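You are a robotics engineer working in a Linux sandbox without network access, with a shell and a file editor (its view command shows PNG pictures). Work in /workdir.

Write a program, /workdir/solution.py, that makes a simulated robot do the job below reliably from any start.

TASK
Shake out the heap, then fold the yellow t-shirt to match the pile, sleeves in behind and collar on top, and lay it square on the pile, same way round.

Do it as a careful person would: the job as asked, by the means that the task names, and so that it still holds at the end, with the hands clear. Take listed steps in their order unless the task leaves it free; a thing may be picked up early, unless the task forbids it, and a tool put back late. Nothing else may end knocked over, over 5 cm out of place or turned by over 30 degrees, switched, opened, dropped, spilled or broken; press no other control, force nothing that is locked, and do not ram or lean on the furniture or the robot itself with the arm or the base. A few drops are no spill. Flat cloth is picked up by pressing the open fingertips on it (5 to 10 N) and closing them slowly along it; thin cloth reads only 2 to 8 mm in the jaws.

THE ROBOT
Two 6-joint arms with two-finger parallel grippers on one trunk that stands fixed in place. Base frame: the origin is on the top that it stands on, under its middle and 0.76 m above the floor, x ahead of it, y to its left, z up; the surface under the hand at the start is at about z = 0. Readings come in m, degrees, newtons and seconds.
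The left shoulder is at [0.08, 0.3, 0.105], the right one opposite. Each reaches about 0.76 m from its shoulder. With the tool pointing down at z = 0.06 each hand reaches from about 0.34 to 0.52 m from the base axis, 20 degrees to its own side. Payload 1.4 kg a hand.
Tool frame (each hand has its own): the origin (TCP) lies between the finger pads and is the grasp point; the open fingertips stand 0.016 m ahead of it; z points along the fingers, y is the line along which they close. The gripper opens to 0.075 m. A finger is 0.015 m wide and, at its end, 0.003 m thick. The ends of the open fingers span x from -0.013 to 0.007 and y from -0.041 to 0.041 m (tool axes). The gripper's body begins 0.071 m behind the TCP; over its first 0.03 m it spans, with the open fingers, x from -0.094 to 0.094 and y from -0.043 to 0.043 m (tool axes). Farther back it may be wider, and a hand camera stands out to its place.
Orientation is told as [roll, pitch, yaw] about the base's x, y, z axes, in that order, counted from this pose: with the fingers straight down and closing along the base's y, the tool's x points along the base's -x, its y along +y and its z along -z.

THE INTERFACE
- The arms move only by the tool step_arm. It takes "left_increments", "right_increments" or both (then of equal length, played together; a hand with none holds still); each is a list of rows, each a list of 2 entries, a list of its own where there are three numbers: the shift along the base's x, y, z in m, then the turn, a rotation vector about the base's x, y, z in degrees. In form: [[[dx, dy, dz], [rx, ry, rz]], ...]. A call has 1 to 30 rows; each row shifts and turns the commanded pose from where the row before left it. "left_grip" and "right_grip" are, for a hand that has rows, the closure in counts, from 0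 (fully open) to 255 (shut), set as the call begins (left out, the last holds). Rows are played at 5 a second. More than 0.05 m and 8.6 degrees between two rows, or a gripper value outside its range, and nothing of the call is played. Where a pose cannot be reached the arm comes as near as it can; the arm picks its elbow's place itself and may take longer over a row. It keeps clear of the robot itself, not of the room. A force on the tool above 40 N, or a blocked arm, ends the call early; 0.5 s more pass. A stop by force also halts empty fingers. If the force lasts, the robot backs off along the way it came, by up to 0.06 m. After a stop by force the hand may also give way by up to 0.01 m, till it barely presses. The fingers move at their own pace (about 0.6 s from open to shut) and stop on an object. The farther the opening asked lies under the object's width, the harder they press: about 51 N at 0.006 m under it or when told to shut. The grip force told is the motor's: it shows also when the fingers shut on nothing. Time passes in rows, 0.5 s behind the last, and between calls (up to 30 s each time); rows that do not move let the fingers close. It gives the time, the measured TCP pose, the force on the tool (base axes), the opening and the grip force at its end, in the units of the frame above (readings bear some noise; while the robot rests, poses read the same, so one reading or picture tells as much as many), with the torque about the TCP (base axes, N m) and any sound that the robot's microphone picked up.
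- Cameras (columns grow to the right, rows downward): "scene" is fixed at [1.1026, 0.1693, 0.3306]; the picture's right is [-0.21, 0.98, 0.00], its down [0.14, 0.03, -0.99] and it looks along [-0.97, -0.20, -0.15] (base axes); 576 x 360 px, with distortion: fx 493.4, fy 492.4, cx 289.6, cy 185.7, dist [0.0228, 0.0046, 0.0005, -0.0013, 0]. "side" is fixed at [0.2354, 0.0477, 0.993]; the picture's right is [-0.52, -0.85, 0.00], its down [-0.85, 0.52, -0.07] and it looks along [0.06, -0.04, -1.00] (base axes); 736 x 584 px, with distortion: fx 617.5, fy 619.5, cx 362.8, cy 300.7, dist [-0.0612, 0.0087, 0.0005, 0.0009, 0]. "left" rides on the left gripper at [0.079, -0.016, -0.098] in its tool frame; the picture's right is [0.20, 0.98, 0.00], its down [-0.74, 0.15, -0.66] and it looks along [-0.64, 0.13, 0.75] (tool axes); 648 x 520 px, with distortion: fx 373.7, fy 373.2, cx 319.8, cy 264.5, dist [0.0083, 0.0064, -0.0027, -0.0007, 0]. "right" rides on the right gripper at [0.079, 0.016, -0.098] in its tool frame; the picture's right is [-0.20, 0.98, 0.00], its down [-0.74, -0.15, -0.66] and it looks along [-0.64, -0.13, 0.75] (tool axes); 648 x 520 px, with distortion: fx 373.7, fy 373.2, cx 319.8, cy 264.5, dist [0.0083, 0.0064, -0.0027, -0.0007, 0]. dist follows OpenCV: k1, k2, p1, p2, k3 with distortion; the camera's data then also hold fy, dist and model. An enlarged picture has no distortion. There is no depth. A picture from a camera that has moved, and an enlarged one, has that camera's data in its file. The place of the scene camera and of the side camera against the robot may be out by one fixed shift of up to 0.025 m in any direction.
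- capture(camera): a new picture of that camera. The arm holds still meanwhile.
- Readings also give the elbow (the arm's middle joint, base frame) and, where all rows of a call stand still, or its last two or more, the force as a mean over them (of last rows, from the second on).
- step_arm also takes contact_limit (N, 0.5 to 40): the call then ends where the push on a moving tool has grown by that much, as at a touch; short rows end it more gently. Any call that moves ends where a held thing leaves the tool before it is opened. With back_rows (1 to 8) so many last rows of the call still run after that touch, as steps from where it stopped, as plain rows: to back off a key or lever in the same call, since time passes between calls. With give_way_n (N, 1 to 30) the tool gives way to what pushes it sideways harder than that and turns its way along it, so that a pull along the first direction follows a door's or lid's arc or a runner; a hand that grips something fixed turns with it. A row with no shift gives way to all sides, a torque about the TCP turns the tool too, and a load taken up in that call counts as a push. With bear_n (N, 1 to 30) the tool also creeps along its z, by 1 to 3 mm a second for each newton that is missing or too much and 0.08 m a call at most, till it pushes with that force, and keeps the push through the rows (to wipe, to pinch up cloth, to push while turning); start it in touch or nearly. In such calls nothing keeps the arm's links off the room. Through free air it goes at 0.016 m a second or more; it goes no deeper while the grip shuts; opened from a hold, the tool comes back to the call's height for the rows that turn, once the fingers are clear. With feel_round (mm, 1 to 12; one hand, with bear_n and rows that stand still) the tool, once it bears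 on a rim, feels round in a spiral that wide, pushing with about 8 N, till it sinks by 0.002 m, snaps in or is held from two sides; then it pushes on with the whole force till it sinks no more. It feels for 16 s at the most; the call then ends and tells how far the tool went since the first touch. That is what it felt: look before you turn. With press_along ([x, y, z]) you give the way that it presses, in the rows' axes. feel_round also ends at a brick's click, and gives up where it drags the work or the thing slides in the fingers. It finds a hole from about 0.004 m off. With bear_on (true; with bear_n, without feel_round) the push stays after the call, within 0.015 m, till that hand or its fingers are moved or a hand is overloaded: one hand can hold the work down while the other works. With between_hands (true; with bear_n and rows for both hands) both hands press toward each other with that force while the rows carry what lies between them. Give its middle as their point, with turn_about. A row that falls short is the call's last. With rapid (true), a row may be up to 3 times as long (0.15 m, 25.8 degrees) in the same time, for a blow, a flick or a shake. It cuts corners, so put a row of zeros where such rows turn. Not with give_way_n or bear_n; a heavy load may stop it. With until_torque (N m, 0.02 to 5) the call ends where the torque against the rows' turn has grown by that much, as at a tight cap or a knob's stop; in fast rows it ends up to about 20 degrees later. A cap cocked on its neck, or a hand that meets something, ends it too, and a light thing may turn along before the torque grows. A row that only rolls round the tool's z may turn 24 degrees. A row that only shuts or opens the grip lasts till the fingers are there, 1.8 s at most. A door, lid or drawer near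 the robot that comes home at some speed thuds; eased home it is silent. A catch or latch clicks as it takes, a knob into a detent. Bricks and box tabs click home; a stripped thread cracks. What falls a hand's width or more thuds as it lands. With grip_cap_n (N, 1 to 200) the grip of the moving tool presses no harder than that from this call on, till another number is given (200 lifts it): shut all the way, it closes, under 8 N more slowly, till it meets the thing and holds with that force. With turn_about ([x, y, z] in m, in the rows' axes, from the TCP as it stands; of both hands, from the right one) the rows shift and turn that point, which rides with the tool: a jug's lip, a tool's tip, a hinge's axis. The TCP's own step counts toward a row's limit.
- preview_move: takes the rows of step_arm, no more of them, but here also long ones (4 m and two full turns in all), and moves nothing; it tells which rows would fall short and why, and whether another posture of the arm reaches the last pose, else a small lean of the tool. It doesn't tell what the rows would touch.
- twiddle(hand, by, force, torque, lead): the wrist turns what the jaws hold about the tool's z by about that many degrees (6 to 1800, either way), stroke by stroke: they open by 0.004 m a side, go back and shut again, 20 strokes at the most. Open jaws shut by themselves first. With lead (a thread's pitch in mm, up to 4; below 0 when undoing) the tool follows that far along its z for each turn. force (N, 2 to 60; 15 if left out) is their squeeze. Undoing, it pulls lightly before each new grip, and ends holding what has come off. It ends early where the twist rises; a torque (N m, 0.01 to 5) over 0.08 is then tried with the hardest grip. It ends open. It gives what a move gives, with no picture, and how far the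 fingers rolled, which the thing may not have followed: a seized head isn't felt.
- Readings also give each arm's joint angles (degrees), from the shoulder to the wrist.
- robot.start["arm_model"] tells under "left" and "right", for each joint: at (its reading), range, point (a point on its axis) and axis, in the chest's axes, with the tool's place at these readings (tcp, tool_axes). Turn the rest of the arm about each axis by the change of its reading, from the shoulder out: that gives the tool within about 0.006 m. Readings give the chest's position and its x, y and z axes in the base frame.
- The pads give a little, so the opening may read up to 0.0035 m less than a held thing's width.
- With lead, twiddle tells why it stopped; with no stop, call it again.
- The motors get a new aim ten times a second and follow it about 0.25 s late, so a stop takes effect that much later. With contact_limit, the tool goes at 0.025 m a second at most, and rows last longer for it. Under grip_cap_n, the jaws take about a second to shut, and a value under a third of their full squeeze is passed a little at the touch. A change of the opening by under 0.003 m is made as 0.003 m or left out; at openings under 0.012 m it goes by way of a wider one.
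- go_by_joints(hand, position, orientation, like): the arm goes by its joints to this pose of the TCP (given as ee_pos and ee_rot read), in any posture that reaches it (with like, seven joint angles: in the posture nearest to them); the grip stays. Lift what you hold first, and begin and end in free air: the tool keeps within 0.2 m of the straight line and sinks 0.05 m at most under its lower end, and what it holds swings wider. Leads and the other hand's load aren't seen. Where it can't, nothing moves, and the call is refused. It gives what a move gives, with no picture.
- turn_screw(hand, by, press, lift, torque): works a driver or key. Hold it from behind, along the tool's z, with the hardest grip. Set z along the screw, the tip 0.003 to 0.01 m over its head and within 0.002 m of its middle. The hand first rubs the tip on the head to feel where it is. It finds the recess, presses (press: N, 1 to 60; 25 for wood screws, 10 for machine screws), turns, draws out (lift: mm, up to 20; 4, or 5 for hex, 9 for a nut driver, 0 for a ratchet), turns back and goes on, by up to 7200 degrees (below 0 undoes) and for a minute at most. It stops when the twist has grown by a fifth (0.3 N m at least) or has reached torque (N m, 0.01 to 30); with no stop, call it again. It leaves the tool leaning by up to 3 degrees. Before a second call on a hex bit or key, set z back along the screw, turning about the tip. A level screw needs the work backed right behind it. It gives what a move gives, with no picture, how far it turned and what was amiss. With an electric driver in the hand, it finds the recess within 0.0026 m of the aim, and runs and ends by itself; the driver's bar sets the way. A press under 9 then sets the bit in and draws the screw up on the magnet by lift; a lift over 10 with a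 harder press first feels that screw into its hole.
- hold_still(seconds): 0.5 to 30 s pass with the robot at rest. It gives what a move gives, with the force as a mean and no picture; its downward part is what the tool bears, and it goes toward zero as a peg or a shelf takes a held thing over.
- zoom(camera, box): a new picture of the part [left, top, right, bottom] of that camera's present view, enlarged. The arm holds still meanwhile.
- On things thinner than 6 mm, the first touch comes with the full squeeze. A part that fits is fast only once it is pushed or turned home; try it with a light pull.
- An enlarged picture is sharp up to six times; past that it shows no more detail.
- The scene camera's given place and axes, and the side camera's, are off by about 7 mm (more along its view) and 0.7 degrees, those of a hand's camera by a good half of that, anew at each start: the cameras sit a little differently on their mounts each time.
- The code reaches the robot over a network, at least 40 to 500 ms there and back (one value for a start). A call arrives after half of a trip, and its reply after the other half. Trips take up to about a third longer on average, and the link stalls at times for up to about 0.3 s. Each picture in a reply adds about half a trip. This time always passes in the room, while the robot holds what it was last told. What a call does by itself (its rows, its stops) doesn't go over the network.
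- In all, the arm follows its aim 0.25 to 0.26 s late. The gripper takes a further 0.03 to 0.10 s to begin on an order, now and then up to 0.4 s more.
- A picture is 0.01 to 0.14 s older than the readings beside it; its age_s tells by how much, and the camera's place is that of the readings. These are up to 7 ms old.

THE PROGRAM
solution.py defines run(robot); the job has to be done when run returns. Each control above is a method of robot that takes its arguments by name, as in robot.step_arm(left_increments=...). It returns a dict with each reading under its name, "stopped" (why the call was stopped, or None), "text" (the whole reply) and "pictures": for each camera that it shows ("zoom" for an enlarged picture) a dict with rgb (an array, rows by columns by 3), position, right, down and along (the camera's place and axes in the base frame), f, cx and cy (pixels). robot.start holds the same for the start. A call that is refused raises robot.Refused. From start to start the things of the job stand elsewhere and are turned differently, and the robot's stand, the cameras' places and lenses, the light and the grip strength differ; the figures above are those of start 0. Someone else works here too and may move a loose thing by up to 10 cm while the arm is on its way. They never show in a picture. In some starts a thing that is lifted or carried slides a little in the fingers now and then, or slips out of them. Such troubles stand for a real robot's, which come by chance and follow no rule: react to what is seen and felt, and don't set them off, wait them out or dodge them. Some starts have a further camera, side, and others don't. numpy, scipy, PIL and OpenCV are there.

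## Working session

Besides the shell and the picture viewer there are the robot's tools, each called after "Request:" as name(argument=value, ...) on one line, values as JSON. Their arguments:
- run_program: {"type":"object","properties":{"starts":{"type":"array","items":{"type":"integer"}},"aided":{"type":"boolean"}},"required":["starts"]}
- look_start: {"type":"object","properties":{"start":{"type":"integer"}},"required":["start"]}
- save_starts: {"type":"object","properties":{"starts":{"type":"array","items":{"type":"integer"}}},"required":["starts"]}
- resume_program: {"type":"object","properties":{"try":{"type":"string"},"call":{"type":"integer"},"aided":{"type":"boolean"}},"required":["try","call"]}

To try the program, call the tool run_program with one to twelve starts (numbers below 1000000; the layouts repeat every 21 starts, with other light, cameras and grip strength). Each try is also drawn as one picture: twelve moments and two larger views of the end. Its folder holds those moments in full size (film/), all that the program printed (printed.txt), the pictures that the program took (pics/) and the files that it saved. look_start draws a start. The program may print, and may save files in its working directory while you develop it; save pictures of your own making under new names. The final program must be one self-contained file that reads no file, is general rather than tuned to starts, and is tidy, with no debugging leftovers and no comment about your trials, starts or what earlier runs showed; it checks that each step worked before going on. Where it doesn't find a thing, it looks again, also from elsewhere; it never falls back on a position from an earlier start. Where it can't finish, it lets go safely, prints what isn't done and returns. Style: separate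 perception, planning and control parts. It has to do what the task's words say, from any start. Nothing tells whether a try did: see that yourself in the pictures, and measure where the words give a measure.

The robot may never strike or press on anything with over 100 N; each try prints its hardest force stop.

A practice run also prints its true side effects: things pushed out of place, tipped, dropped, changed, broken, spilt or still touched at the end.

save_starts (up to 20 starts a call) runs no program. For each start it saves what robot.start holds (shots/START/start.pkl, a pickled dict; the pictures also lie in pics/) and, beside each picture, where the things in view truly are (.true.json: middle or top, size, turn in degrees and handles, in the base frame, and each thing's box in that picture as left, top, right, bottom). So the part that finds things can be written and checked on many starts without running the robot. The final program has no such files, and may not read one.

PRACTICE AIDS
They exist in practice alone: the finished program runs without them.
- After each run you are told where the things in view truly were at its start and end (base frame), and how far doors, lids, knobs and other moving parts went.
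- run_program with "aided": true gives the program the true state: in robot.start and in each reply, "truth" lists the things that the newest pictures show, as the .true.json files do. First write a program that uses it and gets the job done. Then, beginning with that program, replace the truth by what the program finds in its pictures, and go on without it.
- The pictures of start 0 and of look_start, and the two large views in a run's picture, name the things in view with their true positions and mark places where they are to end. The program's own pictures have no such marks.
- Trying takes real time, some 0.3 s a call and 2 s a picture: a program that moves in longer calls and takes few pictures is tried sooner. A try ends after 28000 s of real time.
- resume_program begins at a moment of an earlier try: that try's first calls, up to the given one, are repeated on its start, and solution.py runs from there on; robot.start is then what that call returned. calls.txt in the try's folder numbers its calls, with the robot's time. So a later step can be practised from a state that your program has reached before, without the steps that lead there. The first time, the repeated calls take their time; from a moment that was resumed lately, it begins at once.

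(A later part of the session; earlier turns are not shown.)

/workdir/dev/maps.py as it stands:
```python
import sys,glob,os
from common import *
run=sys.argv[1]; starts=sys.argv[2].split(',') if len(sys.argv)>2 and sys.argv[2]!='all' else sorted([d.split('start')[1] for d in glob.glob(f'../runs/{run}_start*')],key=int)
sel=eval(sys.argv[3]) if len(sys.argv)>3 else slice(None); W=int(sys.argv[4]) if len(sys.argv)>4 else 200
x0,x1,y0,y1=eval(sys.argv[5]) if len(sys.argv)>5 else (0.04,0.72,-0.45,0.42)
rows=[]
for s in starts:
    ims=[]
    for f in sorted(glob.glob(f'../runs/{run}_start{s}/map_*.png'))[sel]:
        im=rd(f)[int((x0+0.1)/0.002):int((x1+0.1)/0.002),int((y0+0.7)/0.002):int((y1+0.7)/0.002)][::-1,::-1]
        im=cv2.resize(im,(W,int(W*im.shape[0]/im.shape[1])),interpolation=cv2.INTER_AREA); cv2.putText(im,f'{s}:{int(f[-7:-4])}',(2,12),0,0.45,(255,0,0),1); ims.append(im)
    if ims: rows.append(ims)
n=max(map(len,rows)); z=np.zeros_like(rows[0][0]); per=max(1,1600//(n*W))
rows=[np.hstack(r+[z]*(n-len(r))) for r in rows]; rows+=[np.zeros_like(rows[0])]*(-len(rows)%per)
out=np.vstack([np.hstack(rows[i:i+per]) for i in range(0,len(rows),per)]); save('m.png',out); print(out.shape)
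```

```bash
cd /workdir/dev; python3 maps.py 009 all "slice(0,6)" 260 "(0.04,0.72,-0.45,0.42)"; cat ../runs/009_start2/log.txt | cut -c1-260
```

```text
(2424, 1300, 3)
variant {'SHOULDER_RUN': 0.1, 'HALF_FOLD': 'hem2', 'MAX_T': 200} /workdir/runs/009_start2
[1] park    t=2.2 w=3 |l8 [0.354,0.294,0.339] [-7,56,131] F[-1,-1,-2] g0.0 |r8 [0.356,-0.295,0.34] [7,55,-131] F[2,-1,4] g0.0  
[2] pic side
[3] pic left
[4] pic right
    LOOK 4 views 1 area 0.0291 centre [0.224, 0.065] shift [0.0, 0.0] TRUTH c [0.205, 0.066, 0.033] top 0.116 open 0.19 neck [0.284, 0.045, 0.003]
    find_collar [([0.296,-0.008],140.6),1.5763,0.0433]
    roomiest ([0.32,-0.285],96.0)
    plan_draw ([0],({'right': [0.274,-0.018,0.0,148.715,0.0,0.0]},'->',{'right': [0.32,-0.285,0.015,96.0,0.0,0.0]}))
[5] hover   t=7.6 w=18 |r16 [0.273,-0.018,0.052] [0,0,148] F[2,4,2] g0.0401  
[6] pic right
    offset_seen [[-0.022,0.004],0.0017]
[7] pinch   t=8.7 w=29 |r1 [0.251,-0.012,0.012] [0,0,149] F[3,4,2] g0.0401  
[8] pinch   t=10.3 w=48 |r4 [0.251,-0.011,0.005] [0,0,149] F[4,4,4] g0.0398  
[9] pinch   t=12.9 w=89 |r3 [0.256,-0.008,0.004] [-2,1,149] F[0,1,8] g0.0048  
[10] pinch   t=13.8 w=104 |r1 [0.252,-0.015,0.012] [1,1,149] F[-1,-1,-3] g0.0048  
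[11] carry   t=20.6 w=202 |r30 [0.277,0.112,0.432] [-52,-49,122] F[-2,-3,-6] g0.0044  
[12] carry   t=24.2 w=257 |r15 [0.321,-0.284,0.021] [-1,0,96] F[0,2,2] g0.0041  
[13] release t=26.2 w=274 |r6 [0.318,-0.285,0.11] [0,0,96] F[-2,0,-3] g0.0262  
[14] park    t=29.8 w=281 |r14 [0.356,-0.295,0.34] [6,56,-131] F[2,-2,3] g0.0  
[15] pic side
    LOOK 15 views 1 area 0.0547 centre [0.294, -0.04] shift [-0.008, 0.002] TRUTH c [0.293, -0.048, 0.016] top 0.051 open 0.38 neck [0.223, -0.107, 0.002]
    find_collar [([0.222,-0.108],28.1),2.9448,0.0124]
    find_flat [([0.216,-0.111],30.8),0.3526,[0.3919,0.0119],0.0029]
    roomiest ([0.17,-0.05],3.0)
    plan_shake ([],({'left': [0.217,0.035,0.0,16.499,0.0,0.0],'right': [0.293,-0.222,0.0,16.499,0.0,0.0]},'->',{'left': [0.2,0.078,0.012,3.0,22.0,0.0],'right': [0.213,-0.174,0.012,3.0,22.0,0.0]}))
[16] hover   t=33.6 w=289 |l10 [0.216,0.034,0.053] [-1,0,17] F[1,-3,1] g0.0401 |r10 [0.292,-0.221,0.051] [0,0,16] F[1,1,2] g0.0401  
[17] pic left
    offset_seen [[-0.006,-0.008],0.0012]
[18] pic right
    offset_seen [[-0.002,0.0],0.001]
[19] pinch   t=35.0 w=298 |l1 [0.211,0.028,0.01] [1,0,16] F[-1,3,0] g0.0401 |r1 [0.29,-0.222,0.014] [0,0,16] F[1,0,3] g0.0401  
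[20] pinch   t=36.5 w=317 |l4 [0.211,0.027,0.007] [0,0,16] F[1,0,6] g0.0398 |r4 [0.29,-0.221,0.004] [0,0,16] F[1,-1,3] g0.0401  
[21] pinch   t=42.5 w=398 |l3 [0.213,0.021,0.006] [-1,0,16] F[1,-1,9] g0.0034 |r3 [0.289,-0.219,0.003] [0,-1,16] F[2,1,8] g0.0037  
[22] pinch   t=43.3 w=409 |l1 [0.211,0.025,0.014] [0,0,16] F[0,0,-2] g0.0034 |r1 [0.287,-0.22,0.014] [0,0,16] F[-1,0,-3] g0.0034  
[23] carry   t=47.0 w=459 |l15 [0.394,0.091,0.479] [6,-84,-2] F[-2,3,-7] g0.0034 |r15 [0.409,-0.165,0.478] [-4,-84,7] F[-2,-2,-8] g0.0034  
[24] shake   t=49.3 w=495 |l8 [0.392,0.091,0.484] [-4,-85,8] F[-1,1,-3] g0.0034 |r8 [0.405,-0.167,0.487] [3,-85,0] F[0,0,-1] g0.0034  
[25] carry   t=54.1 w=557 |l21 [0.203,0.075,0.013] [0,-22,3] F[1,-1,4] g0.0034 |r21 [0.22,-0.17,0.011] [0,-22,3] F[5,2,1] g0.0034  
[26] release t=60.8 w=626 |l6 [0.2,0.08,0.104] [1,-22,2] F[-1,2,-3] g0.0262 |r6 [0.24,-0.153,0.103] [-1,-22,4] F[-3,-3,-4] g0.0255  
[27] park    t=63.5 w=631 |l9 [0.354,0.295,0.339] [-8,55,131] F[1,-3,-3] g0.0 |r9 [0.356,-0.294,0.338] [7,56,-131] F[-1,3,-5] g0.0  
[28] pic side
    LOOK 28 views 1 area 0.1259 centre [0.352, -0.036] shift [-0.011, -0.002] TRUTH c [0.332, -0.046, 0.007] top 0.035 open 0.83 neck [0.158, -0.039, 0.002]
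    find_collar [([0.147,-0.039],2.6),3.2874,0.0387]
    find_flat [([0.142,-0.037],0.6),0.9007,[0.6757,0.4762],0.0]
    roomiest ([0.15,-0.05],0.0)
    plan_shake ([],({'left': [0.201,0.088,0.0,4.134,0.0,0.0],'right': [0.219,-0.169,0.0,4.134,0.0,0.0]},'->',{'left': [0.213,0.072,0.012,0.0,22.0,0.0],'right': [0.213,-0.172,0.012,0.0,22.0,0.0]}))
[29] hover   t=68.3 w=640 |l13 [0.201,0.086,0.057] [0,0,4] F[0,-1,2] g0.0401 |r13 [0.219,-0.167,0.053] [0,0,4] F[3,3,1] g0.0401  
[30] pic left
    offset_seen [[0.0,-0.006],0.0005]
[31] pic right
    offset_seen [[0.002,0.004],0.0005]
[32] pinch   t=69.7 w=647 |l1 [0.201,0.084,0.011] [0,0,4] F[0,0,2] g0.0401 |r1 [0.222,-0.168,0.013] [0,0,4] F[0,0,2] g0.0401  
[33] pinch   t=71.1 w=662 |l4 [0.2,0.083,0.005] [0,0,4] F[1,0,6] g0.0398 |r4 [0.221,-0.167,0.003] [0,0,4] F[0,0,2] g0.0401  
[34] pinch   t=77.2 w=737 |l3 [0.201,0.077,0.004] [-2,0,4] F[1,0,8] g0.0037 |r3 [0.222,-0.165,0.002] [0,0,4] F[1,-1,8] g0.0048  
[35] pinch   t=78.0 w=748 |l1 [0.201,0.079,0.015] [-1,0,4] F[0,0,-1] g0.0037 |r1 [0.222,-0.164,0.017] [0,0,4] F[3,1,-1] g0.0048  
[36] carry   t=81.7 w=790 |l14 [0.41,0.076,0.48] [4,-84,-3] F[2,-4,7] g0.0037 |r14 [0.41,-0.173,0.477] [-7,-83,7] F[2,0,3] g0.0048  
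[37] shake   t=83.9 w=823 |l8 [0.408,0.075,0.482] [-2,-84,2] F[-1,-1,-1] g0.0037 |r8 [0.406,-0.176,0.486] [0,-85,0] F[-1,-1,-1] g0.0048  
[38] carry   t=88.8 w=877 |l21 [0.216,0.067,0.014] [0,-22,0] F[1,-3,1] g0.0037 |r21 [0.222,-0.167,0.012] [0,-22,0] F[4,2,3] g0.0048  
[39] release t=90.8 w=892 |l6 [0.214,0.074,0.105] [1,-22,-1] F[-1,0,-3] g0.0258 |r6 [0.239,-0.152,0.102] [-1,-22,0] F[-1,-3,-4] g0.0258  
[40] park    t=93.3 w=896 |l9 [0.355,0.294,0.337] [-7,55,131] F[0,-4,-5] g0.0 |r9 [0.357,-0.295,0.337] [7,56,-132] F[0,4,-5] g0.0  
[41] pic side
    LOOK 41 views 1 area 0.1101 centre [0.348, -0.061] shift [-0.01, -0.002] TRUTH c [0.333, -0.068, 0.009] top 0.049 open 0.73 neck [0.165, -0.043, 0.002]
    find_collar [([0.156,-0.044],-1.6),3.2996,0.0076]
    find_flat [([0.151,-0.042],-2.4),0.8091,[0.1757,0.381],0.0]
    roomiest ([0.16,-0.05],3.0)
    plan_shake ([],({'left': [0.214,0.075,0.0,0.357,0.0,0.0],'right': [0.216,-0.177,0.0,0.357,0.0,0.0]},'->',{'left': [0.213,0.072,0.012,3.0,22.0,0.0],'right': [0.225,-0.165,0.012,3.0,22.0,0.0]}))
[42] hover   t=98.2 w=904 |l13 [0.213,0.073,0.056] [-1,1,1] F[2,-1,2] g0.0401 |r13 [0.215,-0.176,0.054] [0,0,0] F[3,3,2] g0.0401  
[43] pic left
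    offset_seen [[-0.002,-0.01],0.0005]
[44] pic right
    offset_seen [[0.0,0.008],0.0005]
[45] pinch   t=99.5 w=911 |l1 [0.213,0.067,0.011] [0,0,0] F[-3,5,0] g0.0401 |r1 [0.217,-0.17,0.013] [0,0,0] F[5,0,1] g0.0401  
[46] pinch   t=101.0 w=923 |l4 [0.214,0.067,0.006] [0,0,0] F[1,-1,5] g0.0398 |r4 [0.215,-0.17,0.003] [0,0,0] F[4,1,4] g0.0401  
[47] pinch   t=103.6 w=957 |l3 [0.216,0.059,0.005] [-2,0,0] F[-1,0,9] g0.0037 |r3 [0.216,-0.167,0.002] [1,0,0] F[-1,0,9] g0.0044  
[48] pinch   t=104.5 w=967 |l1 [0.214,0.06,0.014] [-1,0,0] F[1,-1,-2] g0.0037 |r1 [0.217,-0.167,0.017] [1,0,0] F[3,2,-1] g0.0044  
[49] carry   t=108.4 w=1005 |l15 [0.393,0.081,0.48] [2,-84,1] F[3,-4,6] g0.0037 |r15 [0.406,-0.156,0.476] [0,-83,3] F[1,0,0] g0.0044  
[50] shake   t=110.8 w=1028 |l8 [0.388,0.083,0.485] [0,-84,3] F[-1,3,-7] g0.0037 |r8 [0.404,-0.157,0.481] [3,-84,0] F[-2,0,-3] g0.0044  
[51] carry   t=115.5 w=1067 |l20 [0.223,0.066,0.013] [-1,-22,4] F[2,-6,0] g0.0037 |r20 [0.228,-0.159,0.014] [1,-22,3] F[4,4,1] g0.0044  
[52] release t=118.0 w=1082 |l6 [0.217,0.078,0.102] [2,-22,2] F[-2,2,-4] g0.0258 |r6 [0.244,-0.152,0.107] [-1,-22,4] F[-3,-2,-4] g0.0255  
[53] park    t=120.6 w=1086 |l9 [0.356,0.295,0.341] [-7,55,131] F[1,4,4] g0.0 |r9 [0.355,-0.296,0.339] [7,55,-131] F[-2,3,-4] g0.0  
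[54] pic side
    LOOK 54 views 1 area 0.0964 centre [0.349, -0.057] shift [-0.011, -0.003] TRUTH c [0.331, -0.063, 0.011] top 0.055 open 0.64 neck [0.18, -0.04, 0.002]
Not done: the t-shirt would not lie flat
[55] pic scene
END {'yellow t-shirt': {'name': 'yellow t-shirt', 'centre': [0.331, -0.063, 0.011], 'corners': [[0.466, -0.216, 0.005], [0.548, 0.024, 0.012], [0.306, 0.14, 0.002], [0.167, -0.09, 0.002]], 'top_z': 0.055, 'own_corners': [[0.548, 0.024, 0.012], [0.486, -0.175, 
```

View /workdir/dev/out/m.png

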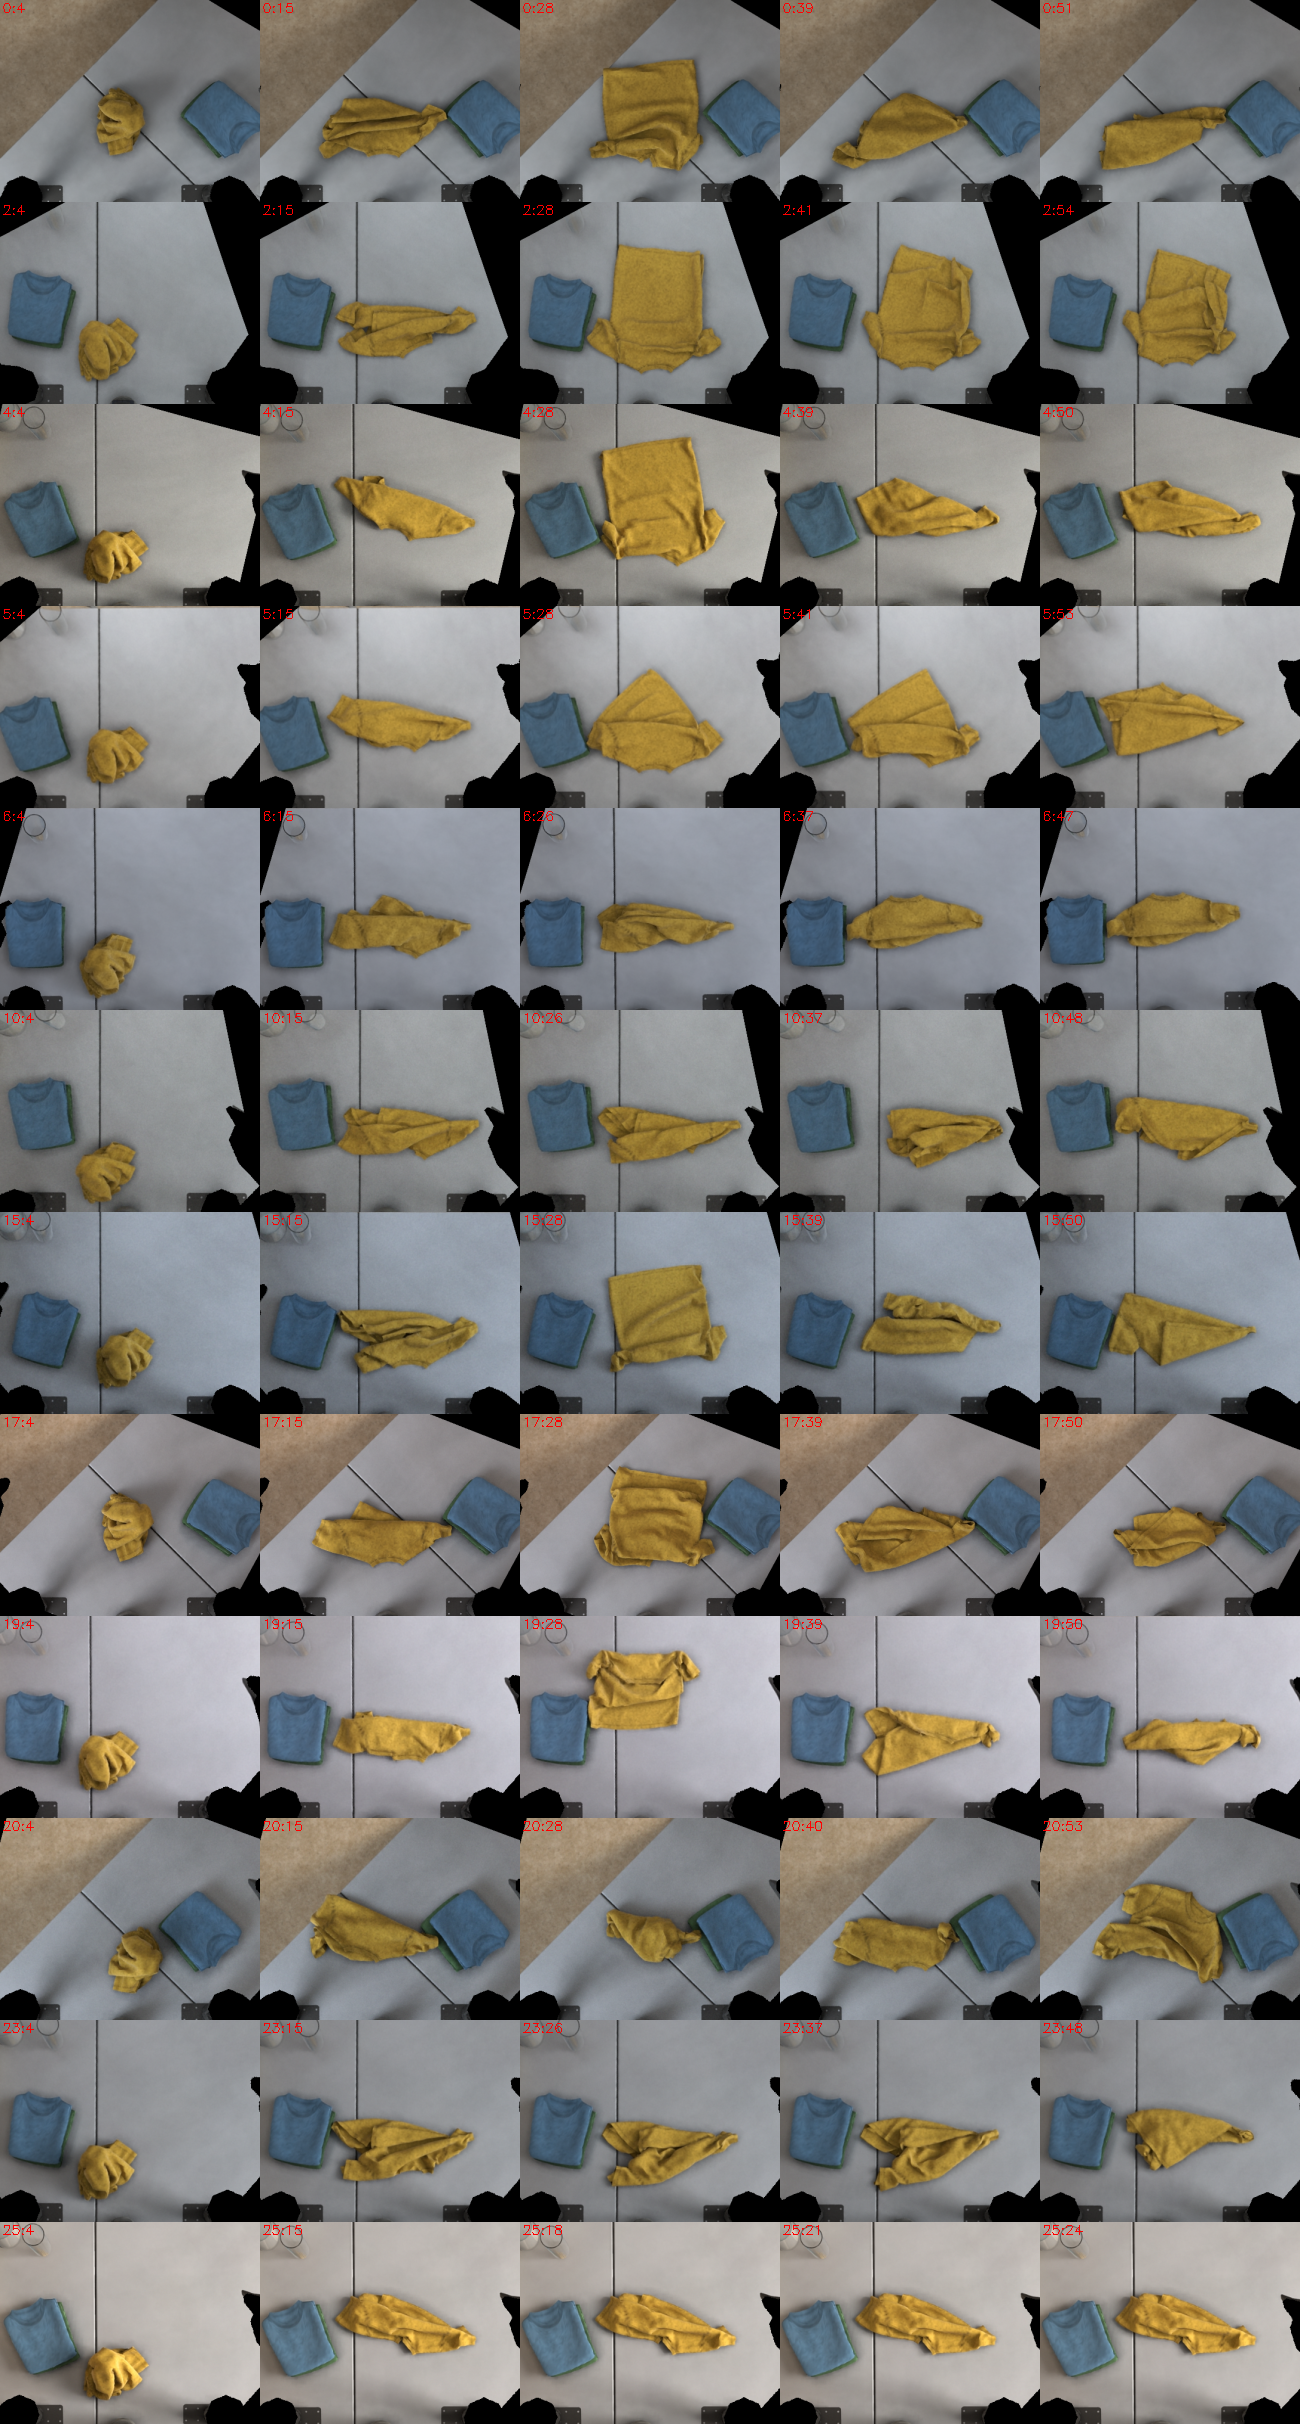

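```bash
cd /workdir/dev; python3 maps.py 009 0,2,4,5,15,17,19 "slice(1,3)" 400 "(0.08,0.68,-0.36,0.28)"; for s in 0 4 5 6 10 15 17 19 20 23 25; do echo "== $s"; grep -E "LOOK|find_collar|plan_|STOP|##|offset" ../runs/009_start$s/log.txt | cut -c1-200 | head -16; done
```

```text
(1492, 1600, 3)
== 0
    LOOK 4 views 1 area 0.0250 centre [0.309, 0.017] shift [0.0, 0.0] TRUTH c [0.313, 0.003, 0.033] top 0.116 open 0.19 neck [0.245, -0.041, 0.003]
    find_collar [([0.391,-0.016],141.7),1.3925,0.0366]
    plan_draw ([0],({'right': [0.217,0.027,0.0,19.277,0.0,0.0]},'->',{'right': [0.32,-0.195,0.015,99.0,0.0,0.0]}))
    offset_seen [[0.004,0.0],0.0011]
    LOOK 15 views 1 area 0.0566 centre [0.29, 0.023] shift [0.002, 0.0] TRUTH c [0.289, 0.037, 0.016] top 0.057 open 0.4 neck [0.199, -0.005, 0.002]
    find_collar [([0.194,0.004],-0.6),3.2687,0.0222]
    plan_shake ([],({'left': [0.227,0.15,0.0,8.678,0.0,0.0],'right': [0.268,-0.114,0.0,8.678,0.0,0.0]},'->',{'left': [0.209,0.122,0.012,-12.0,22.0,0.0],'right': [0.156,-0.125,0.012,-12.0,22.0,0.0]}))
    offset_seen [[0.004,0.008],0.0021]
    offset_seen [[0.002,-0.006],0.0008]
    LOOK 28 views 1 area 0.1029 centre [0.336, -0.023] shift [0.004, 0.001] TRUTH c [0.301, -0.03, 0.009] top 0.036 open 0.71 neck [0.189, -0.042, 0.002]
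    find_collar [([0.187,0.06],-12.0),2.3139,0.1093]
    plan_draw ([0],({'right': [0.492,-0.151,0.0,90.081,0.0,0.0]},'->',{'right': [0.31,-0.195,0.015,96.0,0.0,0.0]}))
    offset_seen [[0.0,-0.002],0.0006]
    LOOK 39 views 1 area 0.0544 centre [0.28, 0.019] shift [0.004, -0.0] TRUTH c [0.265, 0.024, 0.018] top 0.051 open 0.4 neck [0.284, 0.126, 0.009]
    find_collar [([0.342,-0.154],156.9),1.4785,0.0355]
    plan_draw ([1],({'left': [0.221,0.201,0.0,63.987,0.0,0.0]},'->',{'left': [0.32,-0.195,0.015,-84.0,0.0,0.0]}))
== 4
    LOOK 4 views 1 area 0.0265 centre [0.208, 0.039] shift [0.0, 0.0] TRUTH c [0.204, 0.036, 0.033] top 0.116 open 0.19 neck [0.274, -0.005, 0.003]
    find_collar [([0.201,0.127],-101.2),0.9551,0.0559]
    plan_draw ([0],({'right': [0.241,-0.052,0.0,135.26,0.0,0.0]},'->',{'right': [0.32,-0.295,0.015,81.0,0.0,0.0]}))
    offset_seen [[-0.02,0.018],0.0009]
    LOOK 15 views 1 area 0.0496 centre [0.363, -0.058] shift [-0.008, 0.007] TRUTH c [0.369, -0.062, 0.014] top 0.04 open 0.35 neck [0.296, -0.056, 0.004]
    find_collar [([0.28,-0.037],-22.5),3.2252,0.0124]
    plan_shake ([],({'left': [0.389,0.088,0.0,-18.303,0.0,0.0],'right': [0.294,-0.201,0.0,-18.303,0.0,0.0]},'->',{'left': [0.217,0.088,0.012,3.0,22.0,0.0],'right': [0.232,-0.201,0.012,3.0,4.0,0.0]}))
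    offset_seen [[0.008,-0.018],0.0017]
    offset_seen [[0.006,-0.008],0.001]
    LOOK 28 views 1 area 0.1284 centre [0.388, -0.04] shift [-0.002, -0.003] TRUTH c [0.361, -0.044, 0.006] top 0.033 open 0.86 neck [0.199, -0.065, 0.002]
    find_collar [([0.233,0.117],-52.8),1.9374,0.0793]
    plan_draw ([0],({'right': [0.311,-0.244,0.0,42.601,0.0,0.0]},'->',{'right': [0.32,-0.295,0.015,81.0,0.0,0.0]}))
    offset_seen [[0.004,0.006],0.0012]
    LOOK 39 views 1 area 0.0558 centre [0.355, -0.042] shift [-0.001, -0.001] TRUTH c [0.334, -0.077, 0.015] top 0.048 open 0.4 neck [0.342, -0.131, 0.006]
    find_collar [([0.34,0.134],-63.1),1.5813,0.0374]
    plan_draw ([1],({'right': [0.35,-0.274,0.0,125.854,0.0,0.0]},'->',{'right': [0.32,-0.295,0.015,81.0,0.0,0.0]}))
== 5
    LOOK 4 views 1 area 0.0267 centre [0.219, 0.035] shift [0.0, 0.0] TRUTH c [0.229, 0.043, 0.033] top 0.116 open 0.18 neck [0.304, 0.012, 0.003]
    find_collar [([0.304,0.023],-174.9),1.2715,0.0077]
    plan_draw ([0],({'right': [0.26,-0.05,0.0,141.249,0.0,0.0]},'->',{'right': [0.32,-0.265,0.015,87.0,0.0,0.0]}))
    offset_seen [[0.002,0.012],0.0013]
    LOOK 15 views 1 area 0.0489 centre [0.322, -0.029] shift [0.001, 0.005] TRUTH c [0.333, -0.029, 0.015] top 0.045 open 0.36 neck [0.259, -0.048, 0.005]
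    find_collar [([0.239,-0.053],-8.8),2.9547,0.0081]
    plan_shake ([],({'left': [0.307,0.119,0.0,-1.16,0.0,0.0],'right': [0.3,-0.226,0.0,-1.16,0.0,0.0]},'->',{'left': [0.215,0.128,0.012,3.0,22.0,0.0],'right': [0.232,-0.202,0.012,3.0,4.0,0.0]}))
    offset_seen [[0.014,-0.004],0.0007]
    offset_seen [[0.016,0.0],0.0015]
    LOOK 28 views 1 area 0.0892 centre [0.306, -0.024] shift [0.013, 0.003] TRUTH c [0.295, -0.005, 0.01] top 0.043 open 0.61 neck [0.169, -0.031, 0.002]
    find_collar [([0.162,-0.032],-0.2),3.2869,0.0125]
    plan_shake ([],({'left': [0.244,0.133,0.0,-1.537,0.0,0.0],'right': [0.235,-0.205,0.0,-1.537,0.0,0.0]},'->',{'left': [0.237,0.122,0.012,0.0,22.0,0.0],'right': [0.237,-0.202,0.012,0.0,22.0,-6.0]}))
    offset_seen [[0.002,-0.006],0.0006]
    offset_seen [[0.004,0.004],0.0005]
    LOOK 41 views 1 area 0.0807 centre [0.321, -0.022] shift [0.015, 0.002] TRUTH c [0.295, -0.011, 0.011] top 0.044 open 0.57 neck [0.206, -0.034, 0.002]
    find_collar [([0.48,-0.027],-152.2),1.5436,0.0059]
== 6
    LOOK 4 views 1 area 0.0251 centre [0.189, 0.059] shift [0.0, 0.0] TRUTH c [0.198, 0.059, 0.033] top 0.116 open 0.19 neck [0.279, 0.061, 0.003]
    find_collar [([0.134,0.129],-67.8),1.4613,0.0079]
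    plan_draw ([0],({'right': [0.266,0.002,0.0,161.257,0.0,0.0]},'->',{'right': [0.32,-0.265,0.015,87.0,0.0,0.0]}))
    offset_seen [[0.0,0.004],0.0012]
    LOOK 15 views 1 area 0.0522 centre [0.311, -0.032] shift [0.0, 0.002] TRUTH c [0.318, -0.035, 0.016] top 0.04 open 0.38 neck [0.241, -0.061, 0.002]
    find_collar [([0.313,0.169],-108.5),2.4024,0.0052]
    plan_draw ([0],({'right': [0.323,-0.25,0.0,106.493,0.0,0.0]},'->',{'right': [0.32,-0.265,0.015,90.0,0.0,0.0]}))
    offset_seen [[0.006,0.002],0.0011]
    LOOK 26 views 1 area 0.0467 centre [0.317, -0.026] shift [0.002, 0.002] TRUTH c [0.326, -0.052, 0.02] top 0.065 open 0.34 neck [0.301, -0.113, 0.002]
    find_collar [([0.299,0.149],-84.6),2.0277,0.0243]
    plan_draw ([1],({'left': [0.265,0.128,0.0,72.915,0.0,0.0]},'->',{'left': [0.32,-0.265,0.015,-90.0,0.0,0.0]}))
    offset_seen [[0.006,-0.016],0.0006]
    LOOK 37 views 1 area 0.0494 centre [0.335, -0.019] shift [0.005, -0.004] TRUTH c [0.328, -0.007, 0.018] top 0.05 open 0.35 neck [0.411, -0.01, 0.023]
    find_collar [([0.419,-0.004],-178.2),3.0189,0.0183]
    plan_shake ([],({'left': [0.351,0.124,0.0,5.483,0.0,0.0],'right': [0.377,-0.146,0.0,5.483,0.0,0.0]},'->',{'left': [0.554,0.128,0.012,0.0,14.0,0.0],'right': [0.554,-0.128,0.012,0.0,14.0,0.0]}))
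    offset_seen [[0.012,0.002],0.0015]
== 10
    LOOK 4 views 1 area 0.0262 centre [0.174, 0.065] shift [0.0, 0.0] TRUTH c [0.165, 0.072, 0.033] top 0.116 open 0.19 neck [0.246, 0.062, 0.003]
    find_collar [([0.25,0.077],-152.7),1.2487,0.0258]
    plan_draw ([0],({'right': [0.238,-0.009,0.0,155.572,0.0,0.0]},'->',{'right': [0.32,-0.295,0.015,93.0,0.0,0.0]}))
    offset_seen [[-0.006,0.0],0.0009]
    LOOK 15 views 1 area 0.0526 centre [0.306, -0.057] shift [-0.002, 0.0] TRUTH c [0.303, -0.051, 0.017] top 0.057 open 0.38 neck [0.245, -0.093, 0.003]
    find_collar [([0.314,0.142],-100.8),1.5913,0.0181]
    plan_draw ([0],({'right': [0.324,-0.285,0.0,82.185,0.0,0.0]},'->',{'right': [0.32,-0.295,0.015,93.0,0.0,0.0]}))
    offset_seen [[-0.012,0.004],0.001]
    LOOK 26 views 1 area 0.0513 centre [0.301, -0.039] shift [-0.007, 0.002] TRUTH c [0.294, -0.053, 0.017] top 0.057 open 0.37 neck [0.269, -0.114, 0.002]
    find_collar [([0.305,-0.28],29.6),1.7811,0.0]
    plan_draw ([1],({'right': [0.264,-0.159,0.0,61.166,0.0,0.0]},'->',{'right': [0.32,-0.295,0.015,93.0,0.0,0.0]}))
    offset_seen [[-0.006,0.002],0.0017]
    LOOK 37 views 1 area 0.0477 centre [0.302, -0.107] shift [-0.01, 0.002] TRUTH c [0.302, -0.123, 0.018] top 0.072 open 0.33 neck [0.286, -0.234, 0.017]
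    find_collar [([0.213,-0.008],-31.5),1.3791,0.0773]
    plan_draw ([1],({'right': [0.264,0.036,0.0,-47.534,0.0,0.0]},'->',{'right': [0.32,-0.295,0.015,93.0,0.0,0.0]}))
    offset_seen [[0.004,0.008],0.0012]
== 15
    LOOK 4 views 1 area 0.0253 centre [0.226, 0.005] shift [0.0, 0.0] TRUTH c [0.224, 0.02, 0.033] top 0.116 open 0.19 neck [0.303, 0.002, 0.003]
    find_collar [([0.162,-0.03],40.8),1.0627,0.016]
    plan_draw ([0],({'right': [0.286,-0.07,0.0,151.199,0.0,0.0]},'->',{'right': [0.32,-0.295,0.015,99.0,0.0,0.0]}))
    offset_seen [[-0.014,0.014],0.0012]
    LOOK 15 views 1 area 0.0626 centre [0.296, -0.064] shift [-0.006, 0.006] TRUTH c [0.297, -0.053, 0.013] top 0.044 open 0.45 neck [0.207, -0.083, 0.002]
    find_collar [([0.197,-0.084],0.1),3.3447,0.0229]
    plan_shake ([],({'left': [0.217,0.075,0.0,11.829,0.0,0.0],'right': [0.285,-0.25,0.0,11.829,0.0,0.0]},'->',{'left': [0.207,0.094,0.012,6.0,22.0,0.0],'right': [0.241,-0.222,0.012,6.0,-2.0,0.0]}))
    offset_seen [[0.002,0.012],0.0023]
    offset_seen [[0.008,0.016],0.0014]
    LOOK 28 views 1 area 0.0990 centre [0.366, -0.059] shift [-0.002, 0.017] TRUTH c [0.328, -0.072, 0.01] top 0.042 open 0.69 neck [0.247, -0.078, 0.002]
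    find_collar [([0.201,0.046],17.8),1.6607,0.0555]
    plan_draw ([0],({'right': [0.209,0.094,0.0,-50.742,-4.0,0.0]},'->',{'right': [0.32,-0.295,0.015,87.0,0.0,0.0]}))
    offset_seen [[0.0,0.008],0.0011]
    LOOK 39 views 1 area 0.0583 centre [0.328, -0.063] shift [-0.002, 0.02] TRUTH c [0.335, -0.092, 0.016] top 0.059 open 0.42 neck [0.387, -0.135, 0.007]
    find_collar [([0.3,-0.256],20.5),0.9346,0.0131]
    plan_draw ([1],({'left': [0.278,0.124,0.0,73.457,0.0,0.0]},'->',{'left': [0.32,-0.295,0.015,-90.0,0.0,0.0]}))
== 17
    LOOK 4 views 1 area 0.0270 centre [0.341, -0.005] shift [0.0, 0.0] TRUTH c [0.336, 0.003, 0.033] top 0.116 open 0.19 neck [0.274, -0.05, 0.003]
    find_collar [([0.297,-0.074],72.0),2.0058,0.0209]
    plan_draw ([0],({'right': [0.244,-0.003,0.0,24.445,0.0,0.0]},'->',{'right': [0.32,-0.195,0.015,93.0,0.0,0.0]}))
    offset_seen [[0.0,0.008],0.0012]
    LOOK 15 views 1 area 0.0553 centre [0.306, 0.022] shift [0.0, 0.003] TRUTH c [0.302, 0.038, 0.015] top 0.041 open 0.39 neck [0.214, -0.003, 0.002]
    find_collar [([0.21,-0.011],3.8),3.3976,0.0121]
    plan_shake ([],({'left': [0.265,0.15,0.0,5.626,0.0,0.0],'right': [0.294,-0.15,0.0,5.626,0.0,0.0]},'->',{'left': [0.228,0.119,0.012,-3.0,22.0,0.0],'right': [0.213,-0.166,0.012,-3.0,22.0,0.0]}))
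    offset_seen [[-0.008,0.0],0.0011]
    offset_seen [[0.002,-0.004],0.0018]
    LOOK 28 views 1 area 0.0977 centre [0.36, -0.033] shift [-0.002, 0.002] TRUTH c [0.338, -0.031, 0.012] top 0.049 open 0.66 neck [0.242, -0.042, 0.002]
    find_collar [([0.209,0.029],-1.8),2.2538,0.0189]
    plan_draw ([0],({'right': [0.26,-0.208,0.0,18.209,0.0,0.0]},'->',{'right': [0.32,-0.195,0.015,93.0,0.0,0.0]}))
    offset_seen [[0.0,0.006],0.0013]
    LOOK 39 views 1 area 0.0628 centre [0.305, 0.016] shift [-0.002, 0.004] TRUTH c [0.298, 0.021, 0.011] top 0.051 open 0.43 neck [0.382, -0.029, 0.005]
    find_collar [([0.386,-0.116],164.7),2.3254,0.0195]
    plan_draw ([1],({'right': [0.383,-0.074,0.0,121.774,0.0,0.0]},'->',{'right': [0.32,-0.195,0.015,93.0,0.0,0.0]}))
== 19
    LOOK 4 views 1 area 0.0267 centre [0.232, 0.064] shift [0.0, 0.0] TRUTH c [0.228, 0.044, 0.033] top 0.116 open 0.19 neck [0.306, 0.019, 0.003]
    find_collar [([0.206,0.147],-88.6),1.1451,0.0335]
    plan_draw ([0],({'right': [0.282,-0.018,0.0,147.16,0.0,0.0]},'->',{'right': [0.32,-0.275,0.015,90.0,0.0,0.0]}))
    offset_seen [[-0.006,-0.02],0.0015]
    LOOK 15 views 1 area 0.0475 centre [0.311, -0.04] shift [-0.002, -0.008] TRUTH c [0.318, -0.05, 0.016] top 0.045 open 0.34 neck [0.236, -0.089, 0.002]
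    find_collar [([0.233,-0.081],-4.4),2.6881,0.0423]
    plan_shake ([],({'left': [0.281,0.058,0.0,1.284,0.0,0.0],'right': [0.286,-0.206,0.0,1.284,0.0,0.0]},'->',{'left': [0.56,0.124,0.012,0.0,20.0,0.0],'right': [0.56,-0.124,0.012,0.0,20.0,0.0]}))
    offset_seen [[0.002,-0.008],0.0008]
    offset_seen [[-0.002,-0.014],0.0019]
    LOOK 28 views 1 area 0.0768 centre [0.47, 0.024] shift [-0.002, -0.017] TRUTH c [0.493, 0.014, 0.01] top 0.047 open 0.52 neck [0.488, -0.005, 0.009]
    find_collar [([0.412,-0.114],78.7),1.6892,0.0132]
    plan_draw ([0],({'right': [0.534,-0.158,0.0,128.67,0.0,0.0]},'->',{'right': [0.32,-0.285,0.015,90.0,0.0,0.0]}))
    offset_seen [[-0.006,-0.008],0.0015]
    LOOK 39 views 1 area 0.0592 centre [0.306, -0.046] shift [-0.005, -0.02] TRUTH c [0.31, -0.076, 0.012] top 0.054 open 0.43 neck [0.304, -0.105, 0.031]
    find_collar [([0.281,-0.246],-1.9),1.794,0.0254]
    plan_draw ([1],({'right': [0.323,-0.287,0.0,119.668,0.0,0.0]},'->',{'right': [0.32,-0.295,0.015,90.0,0.0,0.0]}))
== 20
    LOOK 4 views 1 area 0.0259 centre [0.237, -0.036] shift [0.0, 0.0] TRUTH c [0.235, -0.056, 0.033] top 0.116 open 0.19 neck [0.155, -0.069, 0.003]
    find_collar [([0.299,-0.102],119.1),1.4963,0.0255]
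    plan_draw ([0],({'right': [0.152,0.011,0.0,-8.019,0.0,0.0]},'->',{'right': [0.29,-0.165,0.015,90.0,0.0,0.0]}))
    offset_seen [[-0.008,0.006],0.0013]
    LOOK 15 views 1 area 0.0571 centre [0.33, 0.069] shift [-0.003, 0.002] TRUTH c [0.337, 0.062, 0.011] top 0.046 open 0.4 neck [0.263, 0.057, 0.018]
    find_collar [([0.364,-0.047],154.8),1.5518,0.0141]
    plan_draw ([0],({'right': [0.276,0.227,0.0,-55.0,-26.0,0.0]},'->',{'right': [0.31,-0.165,0.015,93.0,0.0,0.0]}))
    offset_seen [[-0.004,-0.006],0.0009]
    LOOK 28 views 1 area 0.0300 centre [0.324, -0.017] shift [-0.005, 0.0] TRUTH c [0.323, -0.028, 0.024] top 0.07 open 0.22 neck [0.37, -0.066, 0.007]
    find_collar [([0.394,0.04],167.9),1.0272,0.0193]
    plan_draw ([1],({'left': [0.345,0.107,0.0,75.113,0.0,0.0]},'->',{'left': [0.31,-0.165,0.015,-87.0,0.0,0.0]}))
    offset_seen [[-0.004,-0.014],0.0019]
    LOOK 40 views 1 area 0.0520 centre [0.293, 0.039] shift [-0.006, -0.006] TRUTH c [0.301, 0.022, 0.015] top 0.048 open 0.36 neck [0.226, -0.025, 0.002]
    find_collar [([0.206,-0.018],2.0),3.303,0.0064]
    plan_shake ([],({'left': [0.243,0.176,0.0,12.412,0.0,0.0],'right': [0.317,-0.162,0.0,12.412,0.0,0.0]},'->',{'left': [0.245,0.191,0.012,-15.0,4.0,0.0],'right': [0.159,-0.129,0.012,-15.0,22.0,0.0]})
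    offset_seen [[0.0,-0.014],0.0007]
== 23
    LOOK 4 views 1 area 0.0267 centre [0.215, 0.067] shift [0.0, 0.0] TRUTH c [0.205, 0.066, 0.033] top 0.116 open 0.19 neck [0.284, 0.045, 0.003]
    find_collar [([0.182,0.15],-84.7),1.5614,0.0373]
    plan_draw ([0],({'right': [0.268,-0.011,0.0,148.777,0.0,0.0]},'->',{'right': [0.32,-0.285,0.015,96.0,0.0,0.0]}))
    offset_seen [[-0.012,-0.002],0.0015]
    LOOK 15 views 1 area 0.0622 centre [0.288, -0.035] shift [-0.005, -0.001] TRUTH c [0.284, -0.045, 0.013] top 0.045 open 0.44 neck [0.217, -0.122, 0.002]
    find_collar [([0.344,-0.209],-173.4),2.2474,0.0521]
    plan_draw ([0],({'right': [0.326,-0.264,0.0,128.143,0.0,0.0]},'->',{'right': [0.32,-0.285,0.015,96.0,0.0,0.0]}))
    offset_seen [[0.0,-0.004],0.0012]
    LOOK 26 views 1 area 0.0568 centre [0.278, -0.049] shift [-0.005, -0.002] TRUTH c [0.273, -0.069, 0.014] top 0.045 open 0.41 neck [0.265, -0.122, 0.002]
    find_collar [([0.339,-0.225],-179.2),1.5553,0.0599]
    plan_draw ([1],({'right': [0.325,-0.273,0.0,125.647,0.0,0.0]},'->',{'right': [0.32,-0.285,0.015,96.0,0.0,0.0]}))
    offset_seen [[0.0,-0.002],0.0011]
    LOOK 37 views 1 area 0.0612 centre [0.284, -0.053] shift [-0.005, -0.003] TRUTH c [0.281, -0.074, 0.012] top 0.046 open 0.44 neck [0.266, -0.126, 0.003]
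    find_collar [([0.345,-0.247],179.3),1.7818,0.0]
    plan_draw ([1],({'right': [0.166,0.08,0.0,-15.418,0.0,0.0]},'->',{'right': [0.32,-0.285,0.015,96.0,0.0,0.0]}))
    offset_seen [[-0.008,0.008],0.0017]
== 25
    LOOK 4 views 1 area 0.0263 centre [0.212, 0.038] shift [0.0, 0.0] TRUTH c [0.204, 0.036, 0.033] top 0.116 open 0.19 neck [0.274, -0.005, 0.003]
    find_collar [([0.202,0.127],-100.8),1.4051,0.0607]
    plan_draw ([0],({'right': [0.245,-0.052,0.0,131.845,0.0,0.0]},'->',{'right': [0.32,-0.295,0.015,81.0,0.0,0.0]}))
    offset_seen [[-0.022,0.016],0.001]
    LOOK 15 views 1 area 0.0517 centre [0.373, -0.058] shift [-0.008, 0.006] TRUTH c [0.379, -0.061, 0.015] top 0.052 open 0.36 neck [0.311, -0.072, 0.012]
    find_collar [([0.429,0.135],-126.6),2.5984,0.023]
    plan_shake ([],({'left': [0.346,0.026,0.0,60.868,0.0,0.0],'right': [0.446,-0.03,0.0,60.868,4.0,0.0]},'->',{'left': [0.48,0.05,0.012,0.0,8.0,0.0],'right': [0.48,-0.05,0.012,0.0,8.0,0.0]}))
[16] hover   t=33.4 w=304 |l12 [0.363,0.055,0.152] [-4,7,70] F[2,0,0] g0.04 |r12 [0.447,-0.07,0.152] [5,-18,38] F[4,2,2] g0.04 ## ['stopped in row 11 (left hand): the arm was blocked (arm near the oth
    LOOK 18 views 1 area 0.0518 centre [0.373, -0.058] shift [-0.008, 0.006] TRUTH c [0.379, -0.061, 0.015] top 0.052 open 0.36 neck [0.311, -0.072, 0.012]
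    find_collar [([0.429,0.135],-126.6),2.5992,0.0206]
    plan_shake ([],({'left': [0.346,0.026,0.0,61.0,0.0,0.0],'right': [0.446,-0.03,0.0,61.0,4.0,0.0]},'->',{'left': [0.48,0.05,0.012,0.0,8.0,0.0],'right': [0.48,-0.05,0.012,0.0,8.0,0.0]}))
[19] hover   t=39.8 w=316 |l12 [0.356,0.046,0.146] [-3,5,67] F[2,0,1] g0.04 |r12 [0.45,-0.055,0.143] [1,-17,46] F[4,2,1] g0.04 ## ['stopped in row 11 (left hand): the arm was blocked (arm near the oth
    LOOK 21 views 1 area 0.0517 centre [0.373, -0.058] shift [-0.008, 0.006] TRUTH c [0.379, -0.061, 0.015] top 0.052 open 0.36 neck [0.311, -0.072, 0.012]
    find_collar [([0.429,0.135],-126.6),2.5997,0.023]
    plan_shake ([],({'left': [0.346,0.026,0.0,60.78,0.0,0.0],'right': [0.446,-0.03,0.0,60.78,4.0,0.0]},'->',{'left': [0.48,0.05,0.012,0.0,8.0,0.0],'right': [0.48,-0.05,0.012,0.0,8.0,0.0]}))
[22] hover   t=47.2 w=330 |l16 [0.35,0.033,0.136] [-3,2,63] F[-2,2,-2] g0.04 |r16 [0.45,-0.026,0.131] [-5,-16,62] F[8,6,4] g0.04 ## ['left hand out of reach, approached as far as the arm can: row 14 (
```

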